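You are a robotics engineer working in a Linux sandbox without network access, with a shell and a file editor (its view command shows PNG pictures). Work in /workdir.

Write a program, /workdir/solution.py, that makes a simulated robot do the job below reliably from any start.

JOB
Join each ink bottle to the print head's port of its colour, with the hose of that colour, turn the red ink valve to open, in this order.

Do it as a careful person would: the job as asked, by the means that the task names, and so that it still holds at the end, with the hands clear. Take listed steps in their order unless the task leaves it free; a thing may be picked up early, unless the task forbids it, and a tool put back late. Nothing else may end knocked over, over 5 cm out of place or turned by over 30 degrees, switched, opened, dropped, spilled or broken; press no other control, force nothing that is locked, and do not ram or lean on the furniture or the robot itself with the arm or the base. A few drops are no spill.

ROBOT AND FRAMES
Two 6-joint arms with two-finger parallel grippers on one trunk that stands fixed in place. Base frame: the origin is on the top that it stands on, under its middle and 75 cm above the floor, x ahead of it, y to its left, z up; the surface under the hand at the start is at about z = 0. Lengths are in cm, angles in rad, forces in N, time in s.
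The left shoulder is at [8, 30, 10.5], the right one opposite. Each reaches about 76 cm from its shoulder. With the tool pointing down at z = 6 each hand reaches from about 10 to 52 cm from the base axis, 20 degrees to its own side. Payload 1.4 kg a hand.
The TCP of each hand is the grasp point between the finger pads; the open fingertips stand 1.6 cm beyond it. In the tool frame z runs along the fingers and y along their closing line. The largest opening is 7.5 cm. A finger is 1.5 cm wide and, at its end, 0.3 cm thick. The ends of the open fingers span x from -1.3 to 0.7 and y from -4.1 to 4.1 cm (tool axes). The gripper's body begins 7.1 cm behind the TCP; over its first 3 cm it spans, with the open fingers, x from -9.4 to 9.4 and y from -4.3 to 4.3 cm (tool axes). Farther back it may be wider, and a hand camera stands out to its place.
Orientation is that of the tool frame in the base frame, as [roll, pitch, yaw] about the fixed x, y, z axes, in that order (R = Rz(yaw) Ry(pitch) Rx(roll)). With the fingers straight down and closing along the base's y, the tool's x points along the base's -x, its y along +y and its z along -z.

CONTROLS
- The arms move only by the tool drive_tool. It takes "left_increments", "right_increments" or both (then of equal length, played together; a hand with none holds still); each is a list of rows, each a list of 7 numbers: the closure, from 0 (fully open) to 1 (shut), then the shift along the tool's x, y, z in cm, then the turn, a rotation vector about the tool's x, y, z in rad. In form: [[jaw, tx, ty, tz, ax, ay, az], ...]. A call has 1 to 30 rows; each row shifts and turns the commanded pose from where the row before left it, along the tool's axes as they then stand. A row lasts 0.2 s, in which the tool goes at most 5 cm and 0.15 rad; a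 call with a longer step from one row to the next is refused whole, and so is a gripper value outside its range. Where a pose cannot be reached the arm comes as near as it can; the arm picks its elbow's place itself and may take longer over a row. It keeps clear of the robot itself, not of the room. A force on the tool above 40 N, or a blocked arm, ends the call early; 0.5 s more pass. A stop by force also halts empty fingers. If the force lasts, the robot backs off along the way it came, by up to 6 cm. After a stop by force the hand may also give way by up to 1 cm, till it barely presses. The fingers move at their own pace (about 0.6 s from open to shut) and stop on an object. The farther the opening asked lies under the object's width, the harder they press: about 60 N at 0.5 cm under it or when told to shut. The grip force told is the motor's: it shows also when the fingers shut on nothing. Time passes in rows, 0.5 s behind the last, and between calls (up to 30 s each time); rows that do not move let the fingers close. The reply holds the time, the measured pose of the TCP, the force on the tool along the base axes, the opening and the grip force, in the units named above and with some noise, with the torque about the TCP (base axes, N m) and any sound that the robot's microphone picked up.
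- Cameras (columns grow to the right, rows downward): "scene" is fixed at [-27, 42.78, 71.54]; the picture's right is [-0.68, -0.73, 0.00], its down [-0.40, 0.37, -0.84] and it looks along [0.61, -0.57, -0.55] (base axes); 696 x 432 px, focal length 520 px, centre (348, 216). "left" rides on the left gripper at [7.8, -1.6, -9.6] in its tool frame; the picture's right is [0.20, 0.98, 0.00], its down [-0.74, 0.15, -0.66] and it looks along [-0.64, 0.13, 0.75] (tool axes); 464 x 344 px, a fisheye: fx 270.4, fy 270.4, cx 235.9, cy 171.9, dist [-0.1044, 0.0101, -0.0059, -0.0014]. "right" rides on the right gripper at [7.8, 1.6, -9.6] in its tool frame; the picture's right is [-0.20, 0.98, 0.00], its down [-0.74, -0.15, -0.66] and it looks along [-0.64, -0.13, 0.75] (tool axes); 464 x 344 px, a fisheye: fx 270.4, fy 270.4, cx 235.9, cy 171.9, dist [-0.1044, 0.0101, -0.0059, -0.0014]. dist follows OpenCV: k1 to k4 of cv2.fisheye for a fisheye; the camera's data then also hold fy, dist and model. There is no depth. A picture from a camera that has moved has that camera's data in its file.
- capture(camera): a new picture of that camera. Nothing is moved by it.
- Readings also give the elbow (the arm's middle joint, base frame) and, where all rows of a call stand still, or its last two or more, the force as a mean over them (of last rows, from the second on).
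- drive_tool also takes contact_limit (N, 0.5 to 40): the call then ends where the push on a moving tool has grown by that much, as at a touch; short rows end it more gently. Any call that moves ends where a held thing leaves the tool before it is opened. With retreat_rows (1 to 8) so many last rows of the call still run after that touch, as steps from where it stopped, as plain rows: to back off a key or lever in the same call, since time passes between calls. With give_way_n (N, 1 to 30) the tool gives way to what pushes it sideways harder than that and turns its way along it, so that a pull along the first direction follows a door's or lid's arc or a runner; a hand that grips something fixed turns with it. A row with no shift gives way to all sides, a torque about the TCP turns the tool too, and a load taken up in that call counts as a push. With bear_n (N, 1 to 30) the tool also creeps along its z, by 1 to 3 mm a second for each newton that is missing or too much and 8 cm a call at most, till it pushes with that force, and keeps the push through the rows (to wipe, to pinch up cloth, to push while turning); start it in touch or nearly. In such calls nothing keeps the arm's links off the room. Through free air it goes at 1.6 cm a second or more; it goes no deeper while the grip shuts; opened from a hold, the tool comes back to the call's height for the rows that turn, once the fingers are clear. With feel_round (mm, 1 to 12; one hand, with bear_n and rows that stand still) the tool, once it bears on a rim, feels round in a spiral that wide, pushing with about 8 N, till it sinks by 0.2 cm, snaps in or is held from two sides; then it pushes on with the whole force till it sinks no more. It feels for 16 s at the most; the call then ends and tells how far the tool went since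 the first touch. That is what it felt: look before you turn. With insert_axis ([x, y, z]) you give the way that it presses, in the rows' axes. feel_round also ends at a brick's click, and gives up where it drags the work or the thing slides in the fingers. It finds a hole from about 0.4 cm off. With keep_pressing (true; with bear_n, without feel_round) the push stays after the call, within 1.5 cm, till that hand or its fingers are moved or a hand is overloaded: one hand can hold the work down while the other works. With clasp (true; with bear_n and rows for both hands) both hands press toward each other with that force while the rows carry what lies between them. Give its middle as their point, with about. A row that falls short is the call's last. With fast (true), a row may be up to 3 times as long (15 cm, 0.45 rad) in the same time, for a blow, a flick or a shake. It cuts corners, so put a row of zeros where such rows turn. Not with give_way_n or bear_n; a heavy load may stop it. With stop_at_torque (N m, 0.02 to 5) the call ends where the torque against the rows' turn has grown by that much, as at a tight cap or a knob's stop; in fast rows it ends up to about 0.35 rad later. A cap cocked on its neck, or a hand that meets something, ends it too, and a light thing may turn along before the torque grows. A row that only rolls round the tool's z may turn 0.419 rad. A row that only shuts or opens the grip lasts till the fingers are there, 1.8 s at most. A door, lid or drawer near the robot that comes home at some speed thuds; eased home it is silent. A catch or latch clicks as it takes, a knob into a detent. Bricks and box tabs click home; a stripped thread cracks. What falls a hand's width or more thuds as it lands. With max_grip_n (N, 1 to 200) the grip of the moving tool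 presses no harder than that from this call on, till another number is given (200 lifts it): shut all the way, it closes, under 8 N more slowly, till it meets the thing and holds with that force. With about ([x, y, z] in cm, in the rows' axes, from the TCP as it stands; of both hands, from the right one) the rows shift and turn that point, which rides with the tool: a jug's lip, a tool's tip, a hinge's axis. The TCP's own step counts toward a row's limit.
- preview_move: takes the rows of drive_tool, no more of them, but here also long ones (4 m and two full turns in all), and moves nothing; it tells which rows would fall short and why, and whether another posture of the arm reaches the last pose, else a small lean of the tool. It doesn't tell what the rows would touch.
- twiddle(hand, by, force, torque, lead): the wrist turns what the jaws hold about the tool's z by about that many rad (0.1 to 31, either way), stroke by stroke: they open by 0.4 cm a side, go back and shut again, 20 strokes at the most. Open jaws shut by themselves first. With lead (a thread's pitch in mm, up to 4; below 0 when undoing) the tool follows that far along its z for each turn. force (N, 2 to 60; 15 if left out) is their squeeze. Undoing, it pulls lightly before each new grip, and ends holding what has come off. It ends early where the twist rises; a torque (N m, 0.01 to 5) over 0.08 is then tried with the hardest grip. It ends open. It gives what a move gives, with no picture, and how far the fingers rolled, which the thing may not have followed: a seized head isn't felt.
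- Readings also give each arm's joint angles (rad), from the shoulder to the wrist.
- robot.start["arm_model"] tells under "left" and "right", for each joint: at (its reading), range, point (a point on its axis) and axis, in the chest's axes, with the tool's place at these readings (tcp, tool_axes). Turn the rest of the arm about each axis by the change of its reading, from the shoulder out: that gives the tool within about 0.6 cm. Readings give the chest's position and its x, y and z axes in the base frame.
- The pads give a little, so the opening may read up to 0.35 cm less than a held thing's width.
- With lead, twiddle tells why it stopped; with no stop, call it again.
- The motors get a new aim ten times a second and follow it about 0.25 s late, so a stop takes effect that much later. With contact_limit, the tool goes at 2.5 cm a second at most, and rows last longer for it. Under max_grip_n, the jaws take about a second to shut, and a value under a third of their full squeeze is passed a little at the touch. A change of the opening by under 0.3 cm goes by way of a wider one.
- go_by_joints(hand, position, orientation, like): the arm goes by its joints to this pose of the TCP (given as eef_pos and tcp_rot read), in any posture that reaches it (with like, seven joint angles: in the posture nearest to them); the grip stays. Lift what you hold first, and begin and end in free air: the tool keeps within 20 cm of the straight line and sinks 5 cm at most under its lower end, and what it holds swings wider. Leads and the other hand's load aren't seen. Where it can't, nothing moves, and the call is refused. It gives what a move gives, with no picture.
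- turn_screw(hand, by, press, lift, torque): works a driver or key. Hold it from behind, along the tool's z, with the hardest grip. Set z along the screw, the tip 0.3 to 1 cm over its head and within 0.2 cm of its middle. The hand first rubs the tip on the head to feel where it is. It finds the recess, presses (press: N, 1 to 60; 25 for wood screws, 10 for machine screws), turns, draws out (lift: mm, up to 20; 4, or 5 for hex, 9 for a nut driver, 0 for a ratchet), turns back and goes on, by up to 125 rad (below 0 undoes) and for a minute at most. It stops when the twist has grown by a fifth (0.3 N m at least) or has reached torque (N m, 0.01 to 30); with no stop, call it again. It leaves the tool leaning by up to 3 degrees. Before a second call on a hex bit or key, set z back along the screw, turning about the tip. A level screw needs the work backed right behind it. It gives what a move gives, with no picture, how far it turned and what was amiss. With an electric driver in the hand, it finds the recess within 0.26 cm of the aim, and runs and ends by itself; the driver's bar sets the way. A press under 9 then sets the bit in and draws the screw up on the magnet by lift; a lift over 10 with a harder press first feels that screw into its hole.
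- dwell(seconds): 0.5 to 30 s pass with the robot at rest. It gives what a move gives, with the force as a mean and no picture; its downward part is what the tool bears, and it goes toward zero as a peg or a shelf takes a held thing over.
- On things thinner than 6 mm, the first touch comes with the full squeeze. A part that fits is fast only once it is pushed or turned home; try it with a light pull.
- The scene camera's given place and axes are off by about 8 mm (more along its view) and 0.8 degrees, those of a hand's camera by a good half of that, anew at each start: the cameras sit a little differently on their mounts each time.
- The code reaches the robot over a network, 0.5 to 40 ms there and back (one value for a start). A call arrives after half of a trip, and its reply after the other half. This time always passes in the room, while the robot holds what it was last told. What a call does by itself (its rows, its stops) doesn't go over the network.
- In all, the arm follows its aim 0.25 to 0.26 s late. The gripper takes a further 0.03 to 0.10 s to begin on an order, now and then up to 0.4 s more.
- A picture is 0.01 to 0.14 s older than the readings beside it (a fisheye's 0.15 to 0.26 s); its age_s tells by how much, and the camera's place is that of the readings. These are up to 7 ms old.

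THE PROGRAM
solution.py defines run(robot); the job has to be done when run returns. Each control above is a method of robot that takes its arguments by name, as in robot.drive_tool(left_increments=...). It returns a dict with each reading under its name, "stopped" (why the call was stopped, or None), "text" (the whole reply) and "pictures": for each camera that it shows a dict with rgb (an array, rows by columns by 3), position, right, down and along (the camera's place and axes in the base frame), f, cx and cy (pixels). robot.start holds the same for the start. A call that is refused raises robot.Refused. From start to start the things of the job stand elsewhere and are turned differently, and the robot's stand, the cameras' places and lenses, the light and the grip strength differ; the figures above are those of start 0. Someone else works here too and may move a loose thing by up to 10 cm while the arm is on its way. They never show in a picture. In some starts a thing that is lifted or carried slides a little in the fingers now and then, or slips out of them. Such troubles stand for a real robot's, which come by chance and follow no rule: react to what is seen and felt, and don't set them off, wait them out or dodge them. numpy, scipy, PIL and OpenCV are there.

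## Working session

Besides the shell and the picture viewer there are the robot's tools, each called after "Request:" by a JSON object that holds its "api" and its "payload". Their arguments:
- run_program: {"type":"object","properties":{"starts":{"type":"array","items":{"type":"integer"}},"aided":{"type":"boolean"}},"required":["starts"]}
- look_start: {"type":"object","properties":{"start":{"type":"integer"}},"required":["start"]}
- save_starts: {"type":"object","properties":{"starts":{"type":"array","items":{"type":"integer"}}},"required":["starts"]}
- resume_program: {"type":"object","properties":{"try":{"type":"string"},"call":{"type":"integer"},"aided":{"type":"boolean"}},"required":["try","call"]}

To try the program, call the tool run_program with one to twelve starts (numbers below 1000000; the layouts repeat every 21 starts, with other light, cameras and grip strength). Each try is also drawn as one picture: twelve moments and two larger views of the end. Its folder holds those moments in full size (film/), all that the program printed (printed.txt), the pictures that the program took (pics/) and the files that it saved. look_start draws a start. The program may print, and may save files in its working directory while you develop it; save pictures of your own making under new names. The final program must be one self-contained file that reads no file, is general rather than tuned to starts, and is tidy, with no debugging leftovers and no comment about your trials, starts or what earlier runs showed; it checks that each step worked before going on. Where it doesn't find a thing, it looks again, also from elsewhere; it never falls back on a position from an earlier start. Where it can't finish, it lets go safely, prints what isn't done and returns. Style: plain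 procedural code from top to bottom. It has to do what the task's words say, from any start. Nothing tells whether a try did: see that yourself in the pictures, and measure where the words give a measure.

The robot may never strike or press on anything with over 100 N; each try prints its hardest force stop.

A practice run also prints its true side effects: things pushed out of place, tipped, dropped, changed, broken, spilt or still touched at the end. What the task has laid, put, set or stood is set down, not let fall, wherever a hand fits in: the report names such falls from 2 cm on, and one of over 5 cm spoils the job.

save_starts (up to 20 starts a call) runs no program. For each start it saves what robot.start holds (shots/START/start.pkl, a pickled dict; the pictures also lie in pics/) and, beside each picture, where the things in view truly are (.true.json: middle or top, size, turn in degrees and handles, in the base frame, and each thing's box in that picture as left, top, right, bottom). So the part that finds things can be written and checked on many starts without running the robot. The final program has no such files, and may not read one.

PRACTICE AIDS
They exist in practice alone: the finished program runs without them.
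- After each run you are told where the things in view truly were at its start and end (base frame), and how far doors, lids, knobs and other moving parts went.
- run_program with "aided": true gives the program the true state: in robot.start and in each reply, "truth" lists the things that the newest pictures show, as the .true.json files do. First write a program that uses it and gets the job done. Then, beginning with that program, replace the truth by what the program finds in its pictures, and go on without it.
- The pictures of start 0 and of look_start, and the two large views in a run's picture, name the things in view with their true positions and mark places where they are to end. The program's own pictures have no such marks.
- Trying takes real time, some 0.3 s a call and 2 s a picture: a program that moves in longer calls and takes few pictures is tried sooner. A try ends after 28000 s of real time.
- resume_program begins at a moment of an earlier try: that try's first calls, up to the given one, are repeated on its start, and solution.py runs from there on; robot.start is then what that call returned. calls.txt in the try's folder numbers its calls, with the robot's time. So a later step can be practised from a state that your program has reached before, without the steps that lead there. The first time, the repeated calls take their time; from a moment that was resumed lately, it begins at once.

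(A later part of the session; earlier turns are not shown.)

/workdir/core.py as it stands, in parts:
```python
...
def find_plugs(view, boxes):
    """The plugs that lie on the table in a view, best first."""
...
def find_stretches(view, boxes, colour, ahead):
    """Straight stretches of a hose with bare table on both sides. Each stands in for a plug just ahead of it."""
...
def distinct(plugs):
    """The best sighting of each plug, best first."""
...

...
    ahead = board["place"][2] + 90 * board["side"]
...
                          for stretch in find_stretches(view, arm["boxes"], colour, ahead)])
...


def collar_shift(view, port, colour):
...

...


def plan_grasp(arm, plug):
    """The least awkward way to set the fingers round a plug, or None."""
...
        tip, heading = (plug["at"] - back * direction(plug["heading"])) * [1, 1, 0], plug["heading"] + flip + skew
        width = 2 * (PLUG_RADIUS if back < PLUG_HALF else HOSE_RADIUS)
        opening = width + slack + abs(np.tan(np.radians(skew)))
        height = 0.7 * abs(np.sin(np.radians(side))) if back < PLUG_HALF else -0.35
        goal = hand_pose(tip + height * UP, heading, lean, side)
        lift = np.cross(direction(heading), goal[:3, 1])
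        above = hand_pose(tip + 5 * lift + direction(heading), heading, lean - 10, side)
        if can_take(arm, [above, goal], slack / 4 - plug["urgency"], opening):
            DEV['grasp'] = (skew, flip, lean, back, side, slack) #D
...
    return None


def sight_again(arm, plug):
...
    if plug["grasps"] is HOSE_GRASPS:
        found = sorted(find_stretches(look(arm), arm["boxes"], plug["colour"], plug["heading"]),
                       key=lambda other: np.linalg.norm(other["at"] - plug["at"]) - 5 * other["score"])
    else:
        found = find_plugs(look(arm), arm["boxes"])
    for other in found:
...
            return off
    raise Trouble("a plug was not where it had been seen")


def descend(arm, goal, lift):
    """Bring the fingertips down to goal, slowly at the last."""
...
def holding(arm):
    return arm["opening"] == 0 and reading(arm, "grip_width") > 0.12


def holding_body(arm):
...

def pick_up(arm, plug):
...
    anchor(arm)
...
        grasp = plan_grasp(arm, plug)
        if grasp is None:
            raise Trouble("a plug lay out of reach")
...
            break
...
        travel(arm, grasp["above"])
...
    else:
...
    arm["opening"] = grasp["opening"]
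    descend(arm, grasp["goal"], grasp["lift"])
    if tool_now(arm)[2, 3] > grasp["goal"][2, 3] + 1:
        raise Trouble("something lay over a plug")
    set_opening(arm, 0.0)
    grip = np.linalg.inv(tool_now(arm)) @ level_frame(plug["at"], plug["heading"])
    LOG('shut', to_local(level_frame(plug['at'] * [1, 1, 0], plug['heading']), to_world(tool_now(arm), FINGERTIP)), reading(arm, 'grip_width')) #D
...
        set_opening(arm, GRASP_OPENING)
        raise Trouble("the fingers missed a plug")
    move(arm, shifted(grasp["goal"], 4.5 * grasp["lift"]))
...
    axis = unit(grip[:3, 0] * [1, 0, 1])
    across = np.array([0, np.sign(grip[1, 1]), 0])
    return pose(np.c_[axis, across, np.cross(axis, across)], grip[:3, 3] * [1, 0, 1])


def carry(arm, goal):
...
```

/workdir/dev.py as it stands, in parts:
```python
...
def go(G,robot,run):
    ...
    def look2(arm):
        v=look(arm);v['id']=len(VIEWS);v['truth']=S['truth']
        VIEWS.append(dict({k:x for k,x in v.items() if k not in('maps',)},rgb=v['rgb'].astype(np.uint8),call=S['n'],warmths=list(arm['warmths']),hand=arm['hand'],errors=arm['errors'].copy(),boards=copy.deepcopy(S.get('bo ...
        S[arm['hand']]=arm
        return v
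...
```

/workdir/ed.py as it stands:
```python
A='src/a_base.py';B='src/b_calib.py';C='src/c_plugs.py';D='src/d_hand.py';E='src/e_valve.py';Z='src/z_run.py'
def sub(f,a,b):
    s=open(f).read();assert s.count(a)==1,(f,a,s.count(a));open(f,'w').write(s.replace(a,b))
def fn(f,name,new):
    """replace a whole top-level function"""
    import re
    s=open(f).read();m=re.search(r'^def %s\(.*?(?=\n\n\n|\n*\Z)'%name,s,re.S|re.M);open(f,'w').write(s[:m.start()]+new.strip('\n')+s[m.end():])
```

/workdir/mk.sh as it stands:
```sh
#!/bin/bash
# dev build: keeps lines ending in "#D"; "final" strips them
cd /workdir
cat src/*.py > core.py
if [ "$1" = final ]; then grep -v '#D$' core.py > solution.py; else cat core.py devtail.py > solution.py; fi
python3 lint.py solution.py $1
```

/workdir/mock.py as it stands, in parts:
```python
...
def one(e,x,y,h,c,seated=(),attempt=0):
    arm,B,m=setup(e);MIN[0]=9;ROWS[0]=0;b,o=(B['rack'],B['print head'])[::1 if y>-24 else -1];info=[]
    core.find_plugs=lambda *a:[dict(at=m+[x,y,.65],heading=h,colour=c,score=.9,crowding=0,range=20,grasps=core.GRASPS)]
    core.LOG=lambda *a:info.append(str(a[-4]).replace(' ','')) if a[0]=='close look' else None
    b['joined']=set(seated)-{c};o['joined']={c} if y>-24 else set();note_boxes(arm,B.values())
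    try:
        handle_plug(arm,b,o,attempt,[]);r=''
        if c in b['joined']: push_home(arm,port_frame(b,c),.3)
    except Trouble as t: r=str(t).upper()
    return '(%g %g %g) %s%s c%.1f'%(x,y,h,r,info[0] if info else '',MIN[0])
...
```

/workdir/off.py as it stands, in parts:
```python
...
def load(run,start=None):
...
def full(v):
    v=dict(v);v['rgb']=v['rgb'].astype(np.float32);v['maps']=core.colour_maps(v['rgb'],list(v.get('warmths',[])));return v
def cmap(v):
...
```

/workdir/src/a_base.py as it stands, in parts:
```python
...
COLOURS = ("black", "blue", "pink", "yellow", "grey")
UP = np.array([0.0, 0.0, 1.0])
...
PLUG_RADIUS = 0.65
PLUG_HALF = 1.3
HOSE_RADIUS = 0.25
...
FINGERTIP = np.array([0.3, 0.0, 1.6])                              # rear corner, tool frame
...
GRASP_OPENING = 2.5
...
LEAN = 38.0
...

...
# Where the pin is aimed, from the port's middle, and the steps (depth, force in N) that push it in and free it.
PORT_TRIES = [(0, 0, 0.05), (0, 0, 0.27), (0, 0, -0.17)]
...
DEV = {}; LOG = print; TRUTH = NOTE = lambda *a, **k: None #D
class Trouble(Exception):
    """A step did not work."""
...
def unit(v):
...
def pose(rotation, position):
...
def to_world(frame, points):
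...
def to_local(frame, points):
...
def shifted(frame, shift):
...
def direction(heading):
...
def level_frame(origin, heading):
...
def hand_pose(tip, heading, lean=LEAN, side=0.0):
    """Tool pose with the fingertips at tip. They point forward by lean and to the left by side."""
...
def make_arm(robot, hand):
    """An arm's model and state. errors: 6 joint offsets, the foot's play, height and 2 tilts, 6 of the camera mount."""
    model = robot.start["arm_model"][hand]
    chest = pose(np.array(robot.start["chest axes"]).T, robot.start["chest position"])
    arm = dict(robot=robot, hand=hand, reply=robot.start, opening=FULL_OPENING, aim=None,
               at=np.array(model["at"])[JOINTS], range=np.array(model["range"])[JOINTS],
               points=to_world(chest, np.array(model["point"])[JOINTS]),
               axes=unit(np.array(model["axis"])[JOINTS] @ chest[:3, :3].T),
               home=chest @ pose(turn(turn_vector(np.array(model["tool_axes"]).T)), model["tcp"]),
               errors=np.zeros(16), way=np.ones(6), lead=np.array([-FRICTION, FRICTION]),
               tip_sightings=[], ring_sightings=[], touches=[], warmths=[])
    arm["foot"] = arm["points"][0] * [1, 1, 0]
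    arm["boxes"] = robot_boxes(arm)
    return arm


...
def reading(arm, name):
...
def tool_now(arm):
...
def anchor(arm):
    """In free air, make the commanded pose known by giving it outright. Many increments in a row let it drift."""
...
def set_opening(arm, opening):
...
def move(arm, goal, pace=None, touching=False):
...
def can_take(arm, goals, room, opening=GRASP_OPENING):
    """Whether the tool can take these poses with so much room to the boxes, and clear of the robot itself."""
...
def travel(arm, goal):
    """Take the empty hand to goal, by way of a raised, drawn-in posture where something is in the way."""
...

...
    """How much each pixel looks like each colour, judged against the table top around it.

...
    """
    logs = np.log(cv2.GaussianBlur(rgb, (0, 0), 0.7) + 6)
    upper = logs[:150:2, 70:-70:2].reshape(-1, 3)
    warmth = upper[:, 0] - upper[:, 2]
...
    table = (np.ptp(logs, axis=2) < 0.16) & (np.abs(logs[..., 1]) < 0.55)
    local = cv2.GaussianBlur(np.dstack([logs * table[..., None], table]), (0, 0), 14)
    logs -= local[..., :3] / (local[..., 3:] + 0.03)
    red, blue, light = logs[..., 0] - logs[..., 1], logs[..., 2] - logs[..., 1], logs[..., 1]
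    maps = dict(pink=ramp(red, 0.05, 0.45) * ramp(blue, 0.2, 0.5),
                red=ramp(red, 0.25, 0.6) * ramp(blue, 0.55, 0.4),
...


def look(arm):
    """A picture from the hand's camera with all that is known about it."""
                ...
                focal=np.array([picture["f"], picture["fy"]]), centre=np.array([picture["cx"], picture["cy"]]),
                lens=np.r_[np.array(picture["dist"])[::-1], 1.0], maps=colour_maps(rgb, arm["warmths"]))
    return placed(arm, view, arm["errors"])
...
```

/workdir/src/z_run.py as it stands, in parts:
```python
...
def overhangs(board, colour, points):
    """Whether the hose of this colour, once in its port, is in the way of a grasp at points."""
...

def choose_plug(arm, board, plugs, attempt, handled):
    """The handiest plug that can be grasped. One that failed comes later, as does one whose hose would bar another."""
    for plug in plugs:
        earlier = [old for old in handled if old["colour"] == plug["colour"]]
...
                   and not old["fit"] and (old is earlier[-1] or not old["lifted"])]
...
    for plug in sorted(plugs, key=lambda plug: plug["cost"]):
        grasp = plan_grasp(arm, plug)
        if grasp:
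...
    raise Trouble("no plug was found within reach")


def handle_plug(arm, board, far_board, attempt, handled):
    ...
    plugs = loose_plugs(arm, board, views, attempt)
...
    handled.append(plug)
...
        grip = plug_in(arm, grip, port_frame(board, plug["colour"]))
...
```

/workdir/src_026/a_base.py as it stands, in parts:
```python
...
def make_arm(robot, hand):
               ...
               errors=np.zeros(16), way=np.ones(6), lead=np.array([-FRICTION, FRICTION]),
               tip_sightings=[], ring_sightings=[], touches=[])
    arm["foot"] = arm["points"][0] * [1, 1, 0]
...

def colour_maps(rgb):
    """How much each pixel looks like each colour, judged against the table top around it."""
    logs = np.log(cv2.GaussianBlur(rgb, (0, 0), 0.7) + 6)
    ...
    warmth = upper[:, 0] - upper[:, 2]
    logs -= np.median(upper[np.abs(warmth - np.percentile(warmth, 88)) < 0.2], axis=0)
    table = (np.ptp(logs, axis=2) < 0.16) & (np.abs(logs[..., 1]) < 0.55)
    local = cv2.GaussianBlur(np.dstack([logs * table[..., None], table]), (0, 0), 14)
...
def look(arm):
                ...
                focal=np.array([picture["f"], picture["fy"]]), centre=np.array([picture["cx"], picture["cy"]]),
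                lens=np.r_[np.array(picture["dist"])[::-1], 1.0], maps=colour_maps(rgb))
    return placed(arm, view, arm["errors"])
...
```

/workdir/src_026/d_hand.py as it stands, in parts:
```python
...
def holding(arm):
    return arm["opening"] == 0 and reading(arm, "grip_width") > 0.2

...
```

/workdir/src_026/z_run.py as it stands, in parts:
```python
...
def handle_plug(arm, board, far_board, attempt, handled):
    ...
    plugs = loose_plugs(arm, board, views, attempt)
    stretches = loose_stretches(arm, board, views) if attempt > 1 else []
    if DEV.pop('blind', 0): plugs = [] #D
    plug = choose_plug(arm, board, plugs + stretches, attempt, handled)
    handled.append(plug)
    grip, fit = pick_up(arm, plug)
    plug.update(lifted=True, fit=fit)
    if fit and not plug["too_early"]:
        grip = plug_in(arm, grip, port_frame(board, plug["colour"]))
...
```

View /workdir/v/a.png

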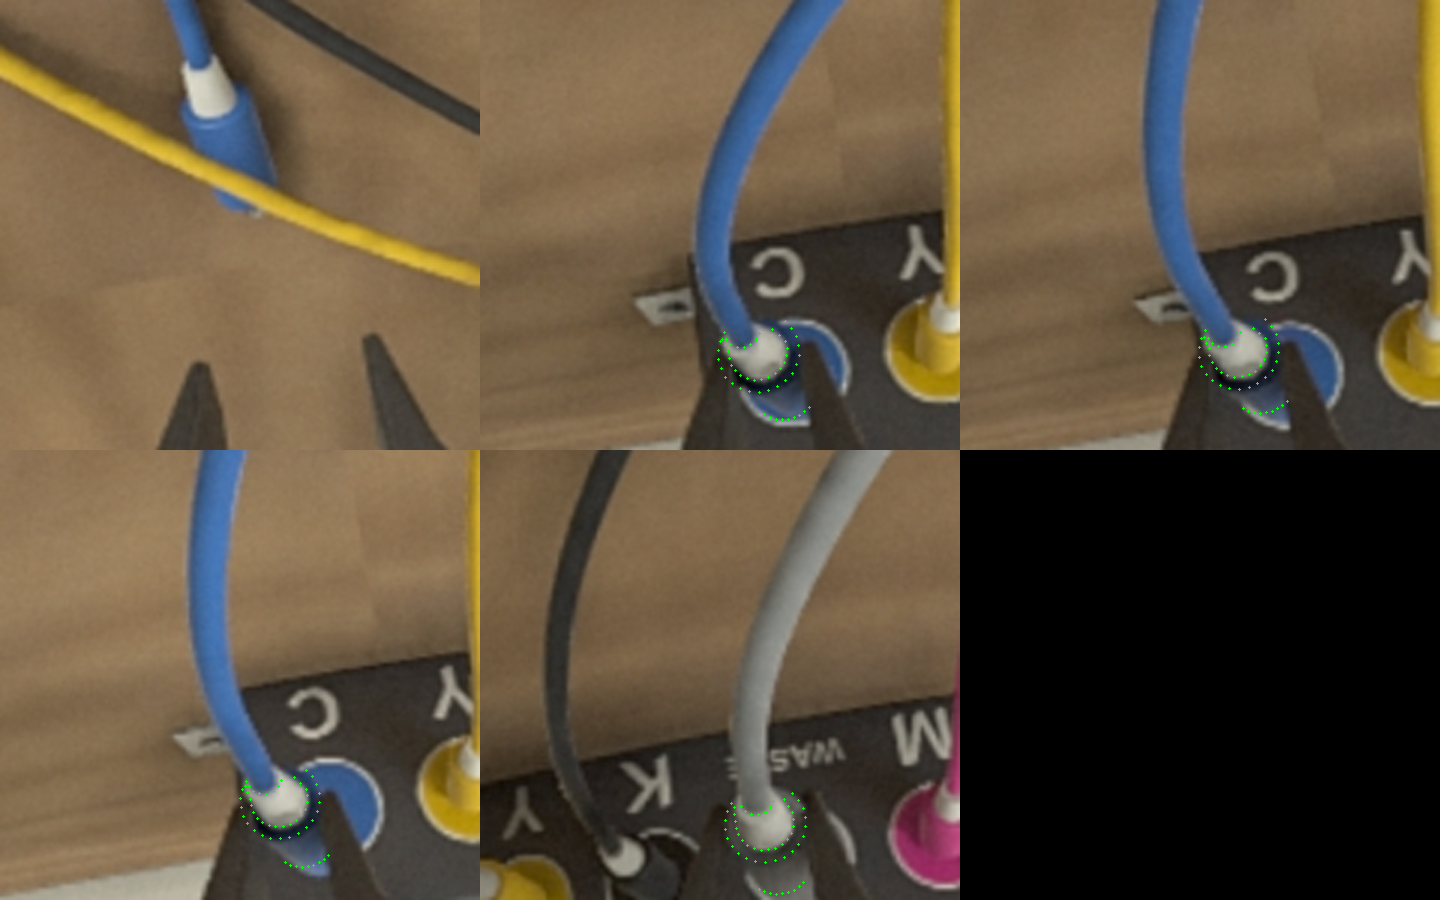

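```bash
cd /workdir && diff -rq src src_026; python3 - <<'E'
from ed import *
sub(A,'''def colour_maps(rgb):
    """How much each pixel looks like each colour, judged against the table top around it."""''','''def colour_maps(rgb, warmths):
    """How much each pixel looks like each colour, judged against the table top around it.

    In most pictures the wooden top has the warmest colour; warmths gathers that over a camera's pictures.
    """''')
sub(A,'''    logs -= np.median(upper[np.abs(warmth - np.percentile(warmth, 88)) < 0.2], axis=0)
''','''    warmths.append(np.median(warmth[np.abs(warmth - np.percentile(warmth, 88)) < 0.2]))
    unlike = np.abs(warmth - np.median(warmths))
    logs -= np.median(upper[unlike < unlike.min() + 0.15], axis=0)
''')
sub(A,'maps=colour_maps(rgb))','maps=colour_maps(rgb, arm["warmths"]))')
sub(A,'touches=[])','touches=[], warmths=[])')
s=open(A).read()
a=s.index('# Ways to grasp a plug');b=s.index('# Where the pin is aimed')
s=s[:a]+'''# Ways to grasp a plug (turn from its heading, lean, how far behind its middle), each with how awkward it is.
PLUGGING_GRASPS = {(0, LEAN, 0.4): 0, (0, LEAN, 0.8): 1.5}
HOSE_GRASPS = {(0, 20, 3.5): 4.4, (0, LEAN, 4.2): 4.2}
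GRASPS = {**PLUGGING_GRASPS, (0, 10, -0.3): 3, (0, -20, 0.4): 3.4, (180, 10, 0): 3.7, (180, LEAN, 0): 4, **HOSE_GRASPS}
# Ways to fit the fingers beside it: their lean to the side, their skew, how much wider they open than what they grasp.
SIDES = {0: 0, 10: 0.3, -10: 0.3, 20: 1, -20: 1, 30: 2.2, -30: 2.2}
SKEWS = {0: 0, 30: 2.3, -30: 2.3}
SLACKS = {1.2: 0, 0.6: 3}
'''+s[b:]
open(A,'w').write(s)
fn(D,'plan_grasp','''
def awkwardness(way, failed_ways):
    """How awkward a way to grasp is. What it shares with ways that failed counts against it."""
    return sum(costs[choice] + weight * sum(choice == failed[n] for failed in failed_ways) for n, (choice, costs, weight)
               in enumerate(zip(way, (GRASPS, SIDES, SKEWS, SLACKS), (2, 0.5, 1, 0.5))))


def plan_grasp(arm, plug):
    """The least awkward way to set the fingers round a plug, or None."""
    for way in sorted(product(plug["grasps"], SIDES, SKEWS, SLACKS), key=lambda way: awkwardness(way, plug["failed"])):
        (flip, lean, back), side, skew, slack = way
        tip, heading = (plug["at"] - back * direction(plug["heading"])) * [1, 1, 0], plug["heading"] + flip + skew
        width = 2 * (PLUG_RADIUS if back < PLUG_HALF else HOSE_RADIUS)
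        opening = width + slack + abs(np.tan(np.radians(skew)))
        height = 0.7 * abs(np.sin(np.radians(side))) if back < PLUG_HALF else -0.35
        goal = hand_pose(tip + height * UP, heading, lean, side)
        lift = np.cross(direction(heading), goal[:3, 1])
        above = hand_pose(tip + 5 * lift + direction(heading), heading, lean - 10, side)
        if can_take(arm, [above, goal], slack / 4 - plug["urgency"], opening):
            DEV['grasp'] = (skew, flip, lean, back, side, slack) #D
            return dict(way=way, goal=goal, above=above, lift=lift, width=width, opening=opening)
    return None
''')
fn(D,'sight_again','''
def sight_again(arm, plug):
    """Note how a plug, or a stretch of hose, shows from where the hand is now. Gives how far off it was."""
    if plug["grasps"] is HOSE_GRASPS:
        found = sorted(find_stretches(look(arm), arm["boxes"], plug["colour"], plug["heading"]),
                       key=lambda other: np.linalg.norm(other["at"] - plug["at"]) - 5 * other["score"])
    else:
        found = find_plugs(look(arm), arm["boxes"])
    for other in found:
        off = np.linalg.norm(other["at"] - plug["at"])
        if other["colour"] == plug["colour"] and off < 5:
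            plug.update(other)
            LOG('close look', plug['colour'], plug['at'], plug['heading'], 'score %.2f crowd %.2f moved %.2f' % (plug['score'], plug.get('crowding', -1), off), DEV['grasp']) #D
            return off
    raise Trouble("a plug was not where it had been seen")
''')
fn(D,'pick_up','''
def pick_up(arm, plug):
    """Look at a plug from close by, grasp and lift it. Gives the grip, and notes whether it is fit for plugging in."""
    anchor(arm)
    arm["opening"], off = GRASP_OPENING, np.inf
    for look_number in range(5):
        grasp = plan_grasp(arm, plug)
        if grasp is None:
            raise Trouble("a plug lay out of reach")
        if off < 1.2 and (grasp["way"] == plug["way"] or look_number > 2):
            break
        plug["way"] = grasp["way"]
        travel(arm, grasp["above"])
        off = sight_again(arm, plug)
    else:
        raise Trouble("a plug could not be placed from close by")
    arm["opening"] = grasp["opening"]
    descend(arm, grasp["goal"], grasp["lift"])
    if tool_now(arm)[2, 3] > grasp["goal"][2, 3] + 1:
        raise Trouble("something lay over a plug")
    set_opening(arm, 0.0)
    grip = np.linalg.inv(tool_now(arm)) @ level_frame(plug["at"], plug["heading"])
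    LOG('shut', to_local(level_frame(plug['at'] * [1, 1, 0], plug['heading']), to_world(tool_now(arm), FINGERTIP)), reading(arm, 'grip_width')) #D
    if reading(arm, "grip_width") < 0.3 * grasp["width"]:
        set_opening(arm, GRASP_OPENING)
        raise Trouble("the fingers missed a plug")
    move(arm, shifted(grasp["goal"], 4.5 * grasp["lift"]))
    plug.update(lifted=holding(arm), fit=grasp["way"][0] in PLUGGING_GRASPS and holding_body(arm))
    axis = unit(grip[:3, 0] * [1, 0, 1])
    across = np.array([0, np.sign(grip[1, 1]), 0])
    return pose(np.c_[axis, across, np.cross(axis, across)], grip[:3, 3] * [1, 0, 1])
''')
sub(D,'reading(arm, "grip_width") > 0.2','reading(arm, "grip_width") > 0.12')
fn(C,'loose_stretches','''
def loose_stretches(arm, board, views, plugs, attempt):
    """Stretches by which a hose can be drawn into the open: near its plug, and in later attempts near the board."""
    ahead = board["place"][2] + 90 * board["side"]
    stretches = distinct([stretch for view in views for colour in COLOURS if colour not in board["joined"]
                          for stretch in find_stretches(view, arm["boxes"], colour, ahead)])
    for stretch in stretches:
        outward = board["side"] * (stretch["at"][1] - board["place"][1])
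        ends = [(plug["cost"], np.linalg.norm(plug["at"] - stretch["at"])) for plug in plugs
                if plug["colour"] == stretch["colour"]]
        stretch["cost"] = min([cost + 8 + gap / 2 for cost, gap in ends if gap < 15],
                              default=50 - outward if attempt > 1 and outward > -20 else None)
    return [stretch for stretch in stretches if stretch["cost"] is not None]
''')
fn(Z,'choose_plug','''
def choose_plug(arm, board, plugs, attempt, handled):
    """The handiest plug that can be grasped. One that failed comes later, as does one whose hose would bar another."""
    for plug in plugs:
        earlier = [old for old in handled if old["colour"] == plug["colour"]]
        lifts = sum(old["lifted"] for old in earlier)
        in_vain = [old for old in earlier if np.linalg.norm(plug["at"] - old["at"]) < 1.5
                   and not old["fit"] and (old is earlier[-1] or not old["lifted"])]
        bars = any(overhangs(board, plug["colour"], other["at"]) for other in plugs
                   if other["colour"] != plug["colour"] and other["grasps"] is GRASPS)
        plug.update(failed=in_vain[-1]["failed"] + [in_vain[-1]["way"]] if in_vain else [], lifted=False, fit=False,
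                    too_early=bars and lifts < 2, urgency=0.1 * np.clip(attempt - 1, 0, 5))
        plug["cost"] += 5 * len(plug["failed"]) ** 2 + 2 * (len(earlier) - lifts) + plug["too_early"] * (9 + 18 * lifts)
    for plug in sorted(plugs, key=lambda plug: plug["cost"]):
        grasp = plan_grasp(arm, plug)
        if grasp:
            return dict(plug, way=grasp["way"])
    raise Trouble("no plug was found within reach")
''')
sub(Z,'''    stretches = loose_stretches(arm, board, views) if attempt > 1 else []
    if DEV.pop('blind', 0): plugs = [] #D
    plug = choose_plug(arm, board, plugs + stretches, attempt, handled)
    handled.append(plug)
    grip, fit = pick_up(arm, plug)
    plug.update(lifted=True, fit=fit)
    if fit and not plug["too_early"]:''','''    plug = choose_plug(arm, board, plugs + loose_stretches(arm, board, views, plugs, attempt), attempt, handled)
    handled.append(plug)
    grip = pick_up(arm, plug)
    if plug["fit"] and not plug["too_early"]:''')
sub('off.py',"core.colour_maps(v['rgb'])","core.colour_maps(v['rgb'],list(v.get('warmths',[])))")
sub('dev.py',"call=S['n'],","call=S['n'],warmths=list(arm['warmths']),")
E
./mk.sh && python3 - <<'E'
from mock import *
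import time;t=time.time()
print(one((0,0,0),43.5,5.6,57,'pink',COLOURS),one((0,0,0),43.5,5.6,57,'pink',()),one((0,0,0),42.6,5.3,106,'pink',()),one((0,0,0),39.3,11.3,90,'pink',()))
print([one((0,0,0),*p,COLOURS[n%5]) for n,p in enumerate(C)],time.time()-t)
E
python3 - <<'E'
from off import *
V,A=load(26,41);v=full(dict(V[85],warmths=[.54]*9));print([(p['colour'],p['at'],p['score']) for p in find_plugs(v,v['boxes'])])
E
```

```text
(43.5 5.6 57) NO PLUG WAS FOUND WITHIN REACH c6.1 (43.5 5.6 57) [43.55.60.65] c0.3 (42.6 5.3 106) [42.65.30.65] c0.3 (39.3 11.3 90) [39.311.30.65] c0.2
['(43.4 -41.8 -76) [43.4-41.80.65] c0.3', '(46 -56.9 -81) [46.-56.90.65] c0.6', '(12.5 -41 -101) [12.5-41.0.65] c0.7', '(10 -48 -95) [10.-48.0.65] c0.9', '(43 -45 -67) [43.-45.0.65] c0.6', '(22 -45 -126) [22.-45.0.65] c0.9', '(27.6 -60 -81) [27.6-60.0.65] c0.9', '(8 12 93) [8.12.0.65] c0.5', '(10 5 109) [10.5.0.65] c0.9', '(42.5 0 90) [42.50.0.65] c0.9', '(41.5 4.5 85) [41.54.50.65] c0.7', '(39 12 76) [39.12.0.65] c0.5', '(38 17 80) [38.17.0.65] c0.8', '(23.8 -1.2 160) [23.8-1.20.65] c0.9', '(43.5 -1 50) [43.5-1.0.65] c0.4', '(44 -3 80) [44.-3.0.65] c0.7', '(40 6 75) [40.6.0.65] c0.9'] 15.383204698562622
[('grey', array([35.2 , 12.39,  0.65]), np.float32(0.99830943))]
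```

```bash
cd /workdir && sed -i 's/str(a\[-4\])/str(a[-1])/' mock.py && python3 - <<'E'
from mock import *
print(one((0,0,0),43.5,5.6,57,'pink',()),one((0,0,0),42.6,5.3,106,'pink',()),one((0,0,0),39.3,11.3,90,'pink',()))
print('; '.join(x for x in [one((0,0,0),*p,COLOURS[n%5]) for n,p in enumerate(C)] if '(0,0,38.0,0.4,0,1.2)' not in x))
E
cat lint.py
```

```text
(43.5 5.6 57) (0,0,38.0,0.8,-10,1.2) c0.3 (42.6 5.3 106) (-30,0,38.0,0.8,-10,1.2) c0.3 (39.3 11.3 90) (-30,0,38.0,4.2,0,1.2) c0.2
(43.4 -41.8 -76) (0,0,38.0,0.4,20,1.2) c0.3; (46 -56.9 -81) (30,0,38.0,0.4,0,1.2) c0.6; (12.5 -41 -101) (0,0,38.0,0.4,-10,1.2) c0.7; (43 -45 -67) (0,0,38.0,0.4,10,1.2) c0.6; (42.5 0 90) (0,0,38.0,0.4,-20,1.2) c0.9; (41.5 4.5 85) (0,0,38.0,0.4,-10,1.2) c0.7; (39 12 76) (0,0,38.0,4.2,0,1.2) c0.5; (38 17 80) (0,0,38.0,0.4,-10,1.2) c0.8; (23.8 -1.2 160) (-30,0,38.0,0.4,0,1.2) c0.9; (43.5 -1 50) (0,0,38.0,0.4,-20,1.2) c0.4; (44 -3 80) (0,0,38.0,4.2,-20,1.2) c0.7
import symtable,builtins,sys,re
src=open(sys.argv[1]).read();t=symtable.symtable(src,'s','exec');top={s.get_name() for s in t.get_symbols() if s.is_assigned() or s.is_imported() or s.is_namespace()}
def walk(x):
    for s in x.get_symbols():
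        if s.is_global() and s.is_referenced() and s.get_name() not in top and not hasattr(builtins,s.get_name()): print('UNDEFINED',s.get_name(),'in',x.get_name())
    for c in x.get_children(): walk(c)
walk(t)
if len(sys.argv)>2: print('unused:',[n for n in top if len(re.findall(r'\b'+n+r'\b',src))<2], 'long:',[i+1 for i,l in enumerate(src.split('\n')) if len(l)>120])
```

```bash
cd /workdir && ./mk.sh
```

```text
(no output)
```

Request:
{"api": "run_program", "payload": {"starts": [99981,210017,315012,420019,525020,630008,735011,840006], "aided": true}}

```text
start 99981: the program ran to its end; ended at 670 s after 393 calls; force stops 0; side effects: none; picture: runs/027_start99981/film.png
truly, at the start (base frame, cm): yellow ink hose middle [22.1, -16.4, 0.3]; yellow hose plug middle [25.5, 11.1, 0.6], turned 173.0 degrees; yellow hose plug middle [19.0, -43.9, 0.6], turned -6.0 degrees; grey ink hose middle [15.9, -20.2, 0.3]; grey hose plug middle [18.9, 7.3, 0.6], turned 173.0 degrees; grey hose plug middle [13.0, -47.8, 0.6], turned -5.0 degrees; blue ink hose middle [34.1, -28.9, 0.4]; blue hose plug middle [28.3, -1.9, 0.6], turned 4.0 degrees; blue hose plug middle [40.1, -55.9, 0.6], turned -173.0 degrees; black ink hose middle [32.4, -28.9, 0.3]; black hose plug middle [34.9, -1.7, 0.6], turned 2.0 degrees; black hose plug middle [32.9, -56.0, 0.6], turned -167.0 degrees; pink ink hose middle [42.8, -29.4, 0.3]; pink hose plug middle [39.9, -1.9, 0.6], turned -174.0 degrees; pink hose plug middle [46.0, -56.9, 0.6], turned 9.0 degrees; red ink valve middle [42.7, 10.5, 4.6], turned to 0.0 degrees (shut 0.0, open 90.0)
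truly, at the end (base frame, cm): yellow ink hose middle [30.9, -28.3, 1.8]; yellow hose plug middle [43.7, -13.3, 4.0], turned -88.0 degrees; yellow hose plug middle [43.7, -42.3, 4.0], turned 93.0 degrees; grey ink hose middle [29.7, -27.5, 1.9]; grey hose plug middle [43.7, -18.1, 4.0], turned -88.0 degrees; grey hose plug middle [43.7, -34.7, 4.0], turned 94.0 degrees; blue ink hose middle [34.9, -25.1, 1.7]; blue hose plug middle [43.7, -3.7, 4.0], turned -88.0 degrees; blue hose plug middle [43.7, -46.1, 4.0], turned -93.0 degrees; black ink hose middle [33.7, -19.1, 1.7]; black hose plug middle [43.7, 1.1, 4.0], turned -88.0 degrees; black hose plug middle [43.7, -38.5, 4.0], turned -91.0 degrees; pink ink hose middle [30.3, -19.4, 1.6]; pink hose plug middle [43.7, -8.5, 4.0], turned -79.0 degrees; pink hose plug middle [43.7, -30.9, 4.0], turned 105.0 degrees; red ink valve middle [43.0, 10.8, 4.6], turned to 90.0 degrees (shut 0.0, open 90.0)
truly, parts that move: red ink valve turns from 0 (shut) to 90 (open) degrees: 0 at the start, 0 to 90 on the way, 90 at the end
All five hoses are joined and the valve is open.

start 210017: the program ran to its end; ended at 774 s after 485 calls; force stops 0; side effects: none; picture: runs/027_start210017/film.png
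truly, at the start (base frame, cm): yellow ink hose middle [22.4, -25.1, 0.4]; yellow hose plug middle [16.3, -2.1, 0.7], turned -129.0 degrees; yellow hose plug middle [13.6, -49.8, 0.6], turned -25.0 degrees; grey ink hose middle [15.0, -18.4, 0.4]; grey hose plug middle [8.8, 8.2, 0.6], turned -179.0 degrees; grey hose plug middle [24.9, -44.2, 0.7], turned 16.0 degrees; blue ink hose middle [19.1, -14.7, 0.3]; blue hose plug middle [25.3, 12.1, 0.6], turned 170.0 degrees; blue hose plug middle [12.6, -41.4, 0.6], turned -5.0 degrees; black ink hose middle [33.5, -29.4, 0.3]; black hose plug middle [31.8, -1.8, 0.6], turned -177.0 degrees; black hose plug middle [35.3, -57.0, 0.6], turned 4.0 degrees; pink ink hose middle [41.8, -26.6, 0.3]; pink hose plug middle [38.6, 0.9, 0.6], turned -173.0 degrees; pink hose plug middle [45.6, -54.0, 0.6], turned 15.0 degrees; red ink valve middle [42.7, 10.5, 4.6], turned to 0.0 degrees (shut 0.0, open 90.0)
truly, at the end (base frame, cm): yellow ink hose middle [30.9, -28.3, 1.8]; yellow hose plug middle [43.7, -13.3, 4.0], turned -88.0 degrees; yellow hose plug middle [43.7, -42.3, 4.0], turned 91.0 degrees; grey ink hose middle [29.8, -27.5, 1.9]; grey hose plug middle [43.7, -18.1, 4.0], turned 90.0 degrees; grey hose plug middle [43.7, -34.7, 4.0], turned 90.0 degrees; blue ink hose middle [34.7, -25.0, 2.0]; blue hose plug middle [43.7, -3.7, 4.0], turned -90.0 degrees; blue hose plug middle [43.7, -46.1, 4.0], turned -91.0 degrees; black ink hose middle [33.9, -18.8, 1.5]; black hose plug middle [43.7, 1.1, 4.0], turned -87.0 degrees; black hose plug middle [43.7, -38.5, 4.0], turned 92.0 degrees; pink ink hose middle [30.2, -19.9, 1.6]; pink hose plug middle [43.7, -8.5, 4.0], turned -90.0 degrees; pink hose plug middle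 [43.7, -30.9, 4.0], turned -91.0 degrees; red ink valve middle [43.0, 10.8, 4.6], turned to 90.0 degrees (shut 0.0, open 90.0)
truly, parts that move: red ink valve turns from 0 (shut) to 90 (open) degrees: 0 at the start, 0 to 90 on the way, 90 at the end
Trying again: the fingers missed a plug
Trying again: stopped in row 12 (right hand): the held thing left the tool; the commanded pose is now the measured one
All five hoses are joined and the valve is open.

start 315012: the program ran to its end; ended at 696 s after 471 calls; force stops 0; side effects: none; picture: runs/027_start315012/film.png
truly, at the start (base frame, cm): yellow ink hose middle [16.0, -12.8, 0.3]; yellow hose plug middle [20.6, 14.5, 0.6], turned 170.0 degrees; grey ink hose middle [24.5, -12.9, 0.3]; grey hose plug middle [26.4, 14.7, 0.6], turned 176.0 degrees; grey hose plug middle [22.8, -40.6, 0.6], turned -3.0 degrees; blue ink hose middle [27.3, -27.1, 0.3]; blue hose plug middle [28.4, 0.5, 0.6], turned 177.0 degrees; blue hose plug middle [26.5, -54.8, 0.6], turned -1.0 degrees; black ink hose middle [32.8, -15.7, 0.4]; black hose plug middle [37.5, 10.8, 0.6], turned -177.0 degrees; black hose plug middle [32.5, -41.8, 0.6], turned 23.0 degrees; pink ink hose middle [34.8, -14.6, 0.3]; pink hose plug middle [32.6, 13.0, 0.6], turned 179.0 degrees; pink hose plug middle [37.4, -42.1, 0.6], turned 4.0 degrees; red ink valve middle [42.7, 10.5, 4.6], turned to 0.0 degrees (shut 0.0, open 90.0); long divider middle [32.0, 30.9, 2.8], turned 0.0 degrees
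truly, at the end (base frame, cm): yellow ink hose middle [30.9, -28.6, 1.8]; yellow hose plug middle [43.7, -13.3, 4.0], turned -88.0 degrees; yellow hose plug middle [43.7, -42.3, 4.0], turned -92.0 degrees; grey ink hose middle [29.7, -26.2, 1.7]; grey hose plug middle [43.7, -18.1, 4.0], turned 88.0 degrees; grey hose plug middle [43.7, -34.7, 4.0], turned 92.0 degrees; blue ink hose middle [34.4, -24.7, 1.8]; blue hose plug middle [43.7, -3.7, 4.0], turned -68.0 degrees; blue hose plug middle [43.7, -46.0, 4.0], turned 92.0 degrees; black ink hose middle [34.0, -18.9, 1.6]; black hose plug middle [43.7, 1.1, 4.0], turned -88.0 degrees; black hose plug middle [43.7, -38.5, 4.0], turned -92.0 degrees; pink ink hose middle [32.4, -21.9, 1.6]; pink hose plug middle [43.7, -8.5, 4.0], turned -87.0 degrees; pink hose plug middle [43.7, -30.9, 4.0], turned 94.0 degrees; red ink valve middle [43.0, 10.8, 4.6], turned to 90.0 degrees (shut 0.0, open 90.0)
truly, parts that move: red ink valve turns from 0 (shut) to 90 (open) degrees: 0 at the start, 0 to 90 on the way, 90 at the end
Trying again: a pose was out of reach
Trying again: no plug was found within reach
All five hoses are joined and the valve is open.

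start 420019: the program ran to its end; ended at 831 s after 490 calls; force stops 0; side effects: none; picture: runs/027_start420019/film.png
truly, at the start (base frame, cm): yellow ink hose middle [27.5, -32.3, 0.3]; yellow hose plug middle [25.2, -5.0, 0.6], turned 173.0 degrees; yellow hose plug middle [33.3, -59.3, 0.6], turned 14.0 degrees; grey ink hose middle [18.1, -12.7, 0.3]; grey hose plug middle [21.6, 14.6, 0.6], turned 179.0 degrees; grey hose plug middle [15.3, -40.1, 0.6], turned -4.0 degrees; blue ink hose middle [28.0, -11.3, 0.3]; blue hose plug middle [27.1, 16.4, 0.6], turned -179.0 degrees; blue hose plug middle [29.9, -38.8, 0.6], turned 8.0 degrees; black ink hose middle [20.3, -17.8, 0.4]; black hose plug middle [14.3, 9.2, 0.6], turned -168.0 degrees; black hose plug middle [24.9, -45.1, 0.6], turned 9.0 degrees; pink ink hose middle [39.1, -24.4, 0.3]; pink hose plug middle [42.1, 3.1, 0.6], turned 173.0 degrees; pink hose plug middle [36.2, -52.0, 0.6], turned -6.0 degrees; red ink valve middle [42.7, 10.5, 4.6], turned to 0.0 degrees (shut 0.0, open 90.0)
truly, at the end (base frame, cm): yellow ink hose middle [31.1, -28.9, 1.7]; yellow hose plug middle [43.7, -13.3, 4.0], turned 84.0 degrees; yellow hose plug middle [43.7, -42.3, 4.0], turned 94.0 degrees; grey ink hose middle [30.3, -24.5, 1.5]; grey hose plug middle [43.7, -18.1, 4.0], turned 83.0 degrees; grey hose plug middle [43.7, -34.7, 4.0], turned 92.0 degrees; blue ink hose middle [34.6, -24.2, 1.9]; blue hose plug middle [43.7, -3.7, 4.0], turned -88.0 degrees; blue hose plug middle [43.6, -46.0, 4.0], turned -106.0 degrees; black ink hose middle [33.8, -19.3, 2.0]; black hose plug middle [43.7, 1.1, 4.0], turned -89.0 degrees; black hose plug middle [43.7, -38.5, 4.0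], turned 92.0 degrees; pink ink hose middle [32.8, -19.3, 1.7]; pink hose plug middle [43.7, -8.5, 4.0], turned -90.0 degrees; pink hose plug middle [43.7, -30.9, 4.0], turned 95.0 degrees; red ink valve middle [43.0, 10.8, 4.6], turned to 90.0 degrees (shut 0.0, open 90.0)
truly, parts that move: red ink valve turns from 0 (shut) to 90 (open) degrees: 0 at the start, 0 to 90 on the way, 90 at the end
Trying again: no plug was found within reach
Trying again: no plug was found within reach
Trying again: stopped in row 5 (right hand): the held thing left the tool; the commanded pose is now the measured one
Trying again: a pose was out of reach
Trying again: a pose was out of reach
All five hoses are joined and the valve is open.

start 525020: the program ran to its end; ended at 722 s after 414 calls; force stops 0; side effects: none; picture: runs/027_start525020/film.png
truly, at the start (base frame, cm): yellow ink hose middle [13.4, -22.1, 0.3]; yellow hose plug middle [17.0, 5.3, 0.6], turned 172.0 degrees; yellow hose plug middle [9.9, -49.6, 0.6], turned -7.0 degrees; grey ink hose middle [32.8, -14.1, 0.3]; grey hose plug middle [36.2, 13.1, 0.6], turned -178.0 degrees; grey hose plug middle [29.2, -41.3, 0.6], turned -5.0 degrees; blue ink hose middle [24.3, -15.6, 0.3]; blue hose plug middle [27.5, 11.9, 0.6], turned 173.0 degrees; blue hose plug middle [21.3, -43.1, 0.6], turned -6.0 degrees; black ink hose middle [41.7, -26.9, 0.3]; black hose plug middle [41.4, 0.8, 0.6], turned -180.0 degrees; black hose plug middle [42.2, -54.6, 0.6], turned 1.0 degrees; pink ink hose middle [34.1, -22.4, 0.4]; pink hose plug middle [27.9, 4.5, 0.6], turned -166.0 degrees; pink hose plug middle [36.1, -49.8, 0.6], turned -3.0 degrees; red ink valve middle [42.7, 10.5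, 4.6], turned to 0.0 degrees (shut 0.0, open 90.0)
truly, at the end (base frame, cm): yellow ink hose middle [30.9, -28.4, 2.1]; yellow hose plug middle [43.7, -13.3, 4.0], turned 88.0 degrees; yellow hose plug middle [43.7, -42.3, 4.0], turned 92.0 degrees; grey ink hose middle [30.3, -23.9, 1.5]; grey hose plug middle [43.7, -18.1, 4.0], turned -90.0 degrees; grey hose plug middle [43.7, -34.7, 4.0], turned -104.0 degrees; blue ink hose middle [34.6, -25.1, 2.6]; blue hose plug middle [43.7, -3.7, 4.0], turned -90.0 degrees; blue hose plug middle [43.7, -46.1, 4.0], turned -96.0 degrees; black ink hose middle [33.8, -18.9, 1.6]; black hose plug middle [43.7, 1.1, 4.0], turned 91.0 degrees; black hose plug middle [43.7, -38.5, 4.0], turned 88.0 degrees; pink ink hose middle [30.2, -20.3, 1.7]; pink hose plug middle [43.7, -8.5, 4.0], turned -86.0 degrees; pink hose plug middle [43.7, -30.9, 4.0], turned 92.0 degrees; red ink valve middle [43.0, 10.8, 4.6], turned to 90.0 degrees (shut 0.0, open 90.0)
truly, parts that move: red ink valve turns from 0 (shut) to 90 (open) degrees: 0 at the start, 0 to 90 on the way, 90 at the end
Trying again: no plug was found within reach
All five hoses are joined and the valve is open.

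start 630008: the program ran to its end; ended at 724 s after 429 calls; force stops 0; side effects: none; picture: runs/027_start630008/film.png
truly, at the start (base frame, cm): yellow ink hose middle [12.6, -15.4, 0.3]; yellow hose plug middle [12.0, 12.3, 0.6], turned -179.0 degrees; yellow hose plug middle [13.3, -43.1, 0.6], turned 2.0 degrees; grey ink hose middle [31.4, -11.7, 0.4]; grey hose plug middle [29.3, 15.8, 0.6], turned -177.0 degrees; grey hose plug middle [38.5, -37.7, 0.7], turned 21.0 degrees; blue ink hose middle [22.9, -17.8, 0.3]; blue hose plug middle [19.9, 9.7, 0.6], turned -174.0 degrees; blue hose plug middle [26.0, -45.3, 0.6], turned 7.0 degrees; black ink hose middle [33.9, -29.6, 0.3]; black hose plug middle [37.0, -2.1, 0.6], turned -6.0 degrees; black hose plug middle [30.7, -57.1, 0.6], turned 174.0 degrees; pink ink hose middle [42.9, -27.0, 0.3]; pink hose plug middle [40.9, 0.6, 0.6], turned -176.0 degrees; pink hose plug middle [45.1, -54.6, 0.6], turned 5.0 degrees; red ink valve middle [42.7, 10.5, 4.6], turned to 0.0 degrees (shut 0.0, open 90.0)
truly, at the end (base frame, cm): yellow ink hose middle [30.9, -28.5, 2.3]; yellow hose plug middle [43.7, -13.3, 4.0], turned -90.0 degrees; yellow hose plug middle [43.7, -42.3, 4.0], turned -87.0 degrees; grey ink hose middle [29.9, -24.9, 1.6]; grey hose plug middle [43.7, -18.1, 4.0], turned -81.0 degrees; grey hose plug middle [43.7, -34.7, 4.0], turned 91.0 degrees; blue ink hose middle [34.6, -25.2, 2.9]; blue hose plug middle [43.7, -3.7, 4.0], turned -91.0 degrees; blue hose plug middle [43.7, -46.1, 4.0], turned 90.0 degrees; black ink hose middle [33.7, -19.0, 1.7]; black hose plug middle [43.7, 1.1, 4.0], turned -90.0 degrees; black hose plug middle [43.7, -38.5,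 4.0], turned -93.0 degrees; pink ink hose middle [31.0, -22.3, 1.6]; pink hose plug middle [43.7, -8.5, 4.0], turned -90.0 degrees; pink hose plug middle [43.7, -30.9, 4.0], turned 90.0 degrees; red ink valve middle [43.0, 10.8, 4.6], turned to 90.0 degrees (shut 0.0, open 90.0)
truly, parts that move: red ink valve turns from 0 (shut) to 90 (open) degrees: 0 at the start, 0 to 90 on the way, 90 at the end
All five hoses are joined and the valve is open.

start 735011: the program ran to its end; ended at 729 s after 434 calls; force stops 0; side effects: none; picture: runs/027_start735011/film.png
truly, at the start (base frame, cm): yellow ink hose middle [26.3, -12.6, 0.3]; yellow hose plug middle [24.0, 15.0, 0.6], turned -176.0 degrees; yellow hose plug middle [28.8, -40.1, 0.6], turned 6.0 degrees; grey ink hose middle [21.1, -15.8, 0.3]; grey hose plug middle [20.3, 11.8, 0.6], turned -179.0 degrees; grey hose plug middle [22.1, -43.5, 0.6], turned 3.0 degrees; blue ink hose middle [15.6, -9.5, 0.3]; blue hose plug middle [15.5, 18.2, 0.6], turned 180.0 degrees; blue hose plug middle [15.9, -37.1, 0.6], turned 1.0 degrees; black ink hose middle [39.8, -29.5, 0.3]; black hose plug middle [42.1, -2.1, 0.6], turned 162.0 degrees; black hose plug middle [41.4, -57.0, 0.6], turned 5.0 degrees; pink ink hose middle [36.6, -21.5, 0.3]; pink hose plug middle [36.5, 6.2, 0.6], turned 175.0 degrees; pink hose plug middle [37.1, -49.2, 0.6], turned 1.0 degrees; red ink valve middle [42.7, 10.5, 4.6], turned to 0.0 degrees (shut 0.0, open 90.0)
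truly, at the end (base frame, cm): yellow ink hose middle [30.9, -28.0, 1.8]; yellow hose plug middle [43.7, -13.3, 4.0], turned -90.0 degrees; yellow hose plug middle [43.7, -42.3, 4.0], turned 94.0 degrees; grey ink hose middle [29.7, -26.5, 1.9]; grey hose plug middle [43.7, -18.1, 4.0], turned -89.0 degrees; grey hose plug middle [43.7, -34.7, 4.0], turned 90.0 degrees; blue ink hose middle [34.4, -25.1, 3.1]; blue hose plug middle [43.7, -3.7, 4.0], turned -90.0 degrees; blue hose plug middle [43.7, -46.1, 4.0], turned -93.0 degrees; black ink hose middle [33.6, -19.0, 1.7]; black hose plug middle [43.7, 1.1, 4.0], turned -96.0 degrees; black hose plug middle [43.7, -38.5, 4.0], turned 77.0 degrees; pink ink hose middle [30.2, -19.7, 1.6]; pink hose plug middle [43.7, -8.5, 4.0], turned -93.0 degrees; pink hose plug middle [43.7, -30.9, 4.0], turned 89.0 degrees; red ink valve middle [43.0, 10.8, 4.6], turned to 90.0 degrees (shut 0.0, open 90.0)
truly, parts that move: red ink valve turns from 0 (shut) to 90 (open) degrees: 0 at the start, 0 to 90 on the way, 90 at the end
All five hoses are joined and the valve is open.

start 840006: the program ran to its end; ended at 661 s after 389 calls; force stops 0; side effects: none; picture: runs/027_start840006/film.png
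truly, at the start (base frame, cm): yellow ink hose middle [21.9, -14.9, 0.3]; yellow hose plug middle [18.6, -42.4, 0.6], turned -7.0 degrees; grey ink hose middle [32.3, -11.7, 0.3]; grey hose plug middle [31.3, 15.9, 0.6], turned -178.0 degrees; grey hose plug middle [33.5, -39.4, 0.6], turned 4.0 degrees; blue ink hose middle [40.5, -31.7, 0.3]; blue hose plug middle [42.5, -4.1, 0.6], turned 176.0 degrees; blue hose plug middle [38.7, -59.3, 0.6], turned -3.0 degrees; black ink hose middle [25.3, -23.4, 0.3]; black hose plug middle [27.8, 4.1, 0.6], turned 167.0 degrees; black hose plug middle [25.1, -51.0, 0.6], turned 1.0 degrees; pink ink hose middle [31.7, -25.9, 0.3]; pink hose plug middle [29.2, 1.7, 0.6], turned -175.0 degrees; pink hose plug middle [34.3, -53.4, 0.6], turned 6.0 degrees; red ink valve middle [42.7, 10.5, 4.6], turned to 0.0 degrees (shut 0.0, open 90.0); long divider middle [32.0, 30.9, 2.8], turned 0.0 degrees
truly, at the end (base frame, cm): yellow ink hose middle [30.9, -28.3, 2.0]; yellow hose plug middle [43.7, -13.3, 4.0], turned 97.0 degrees; yellow hose plug middle [43.7, -42.3, 4.0], turned 89.0 degrees; grey ink hose middle [30.2, -24.8, 1.5]; grey hose plug middle [43.7, -18.1, 4.0], turned -86.0 degrees; grey hose plug middle [43.7, -34.7, 4.0], turned 93.0 degrees; blue ink hose middle [35.1, -25.0, 1.6]; blue hose plug middle [43.7, -3.7, 4.0], turned 87.0 degrees; blue hose plug middle [43.7, -46.1, 4.0], turned 92.0 degrees; black ink hose middle [33.4, -19.0, 2.4]; black hose plug middle [43.7, 1.1, 4.0], turned -92.0 degrees; black hose plug middle [43.7, -38.5, 4.0], turned 95.0 degrees; pink ink hose middle [30.2, -19.3, 1.6]; pink hose plug middle [43.7, -8.5, 4.0], turned -72.0 degrees; pink hose plug middle [43.7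, -30.9, 4.0], turned 94.0 degrees; red ink valve middle [43.0, 10.8, 4.6], turned to 90.0 degrees (shut 0.0, open 90.0)
truly, parts that move: red ink valve turns from 0 (shut) to 90 (open) degrees: 0 at the start, 0 to 90 on the way, 90 at the end
All five hoses are joined and the valve is open.
```

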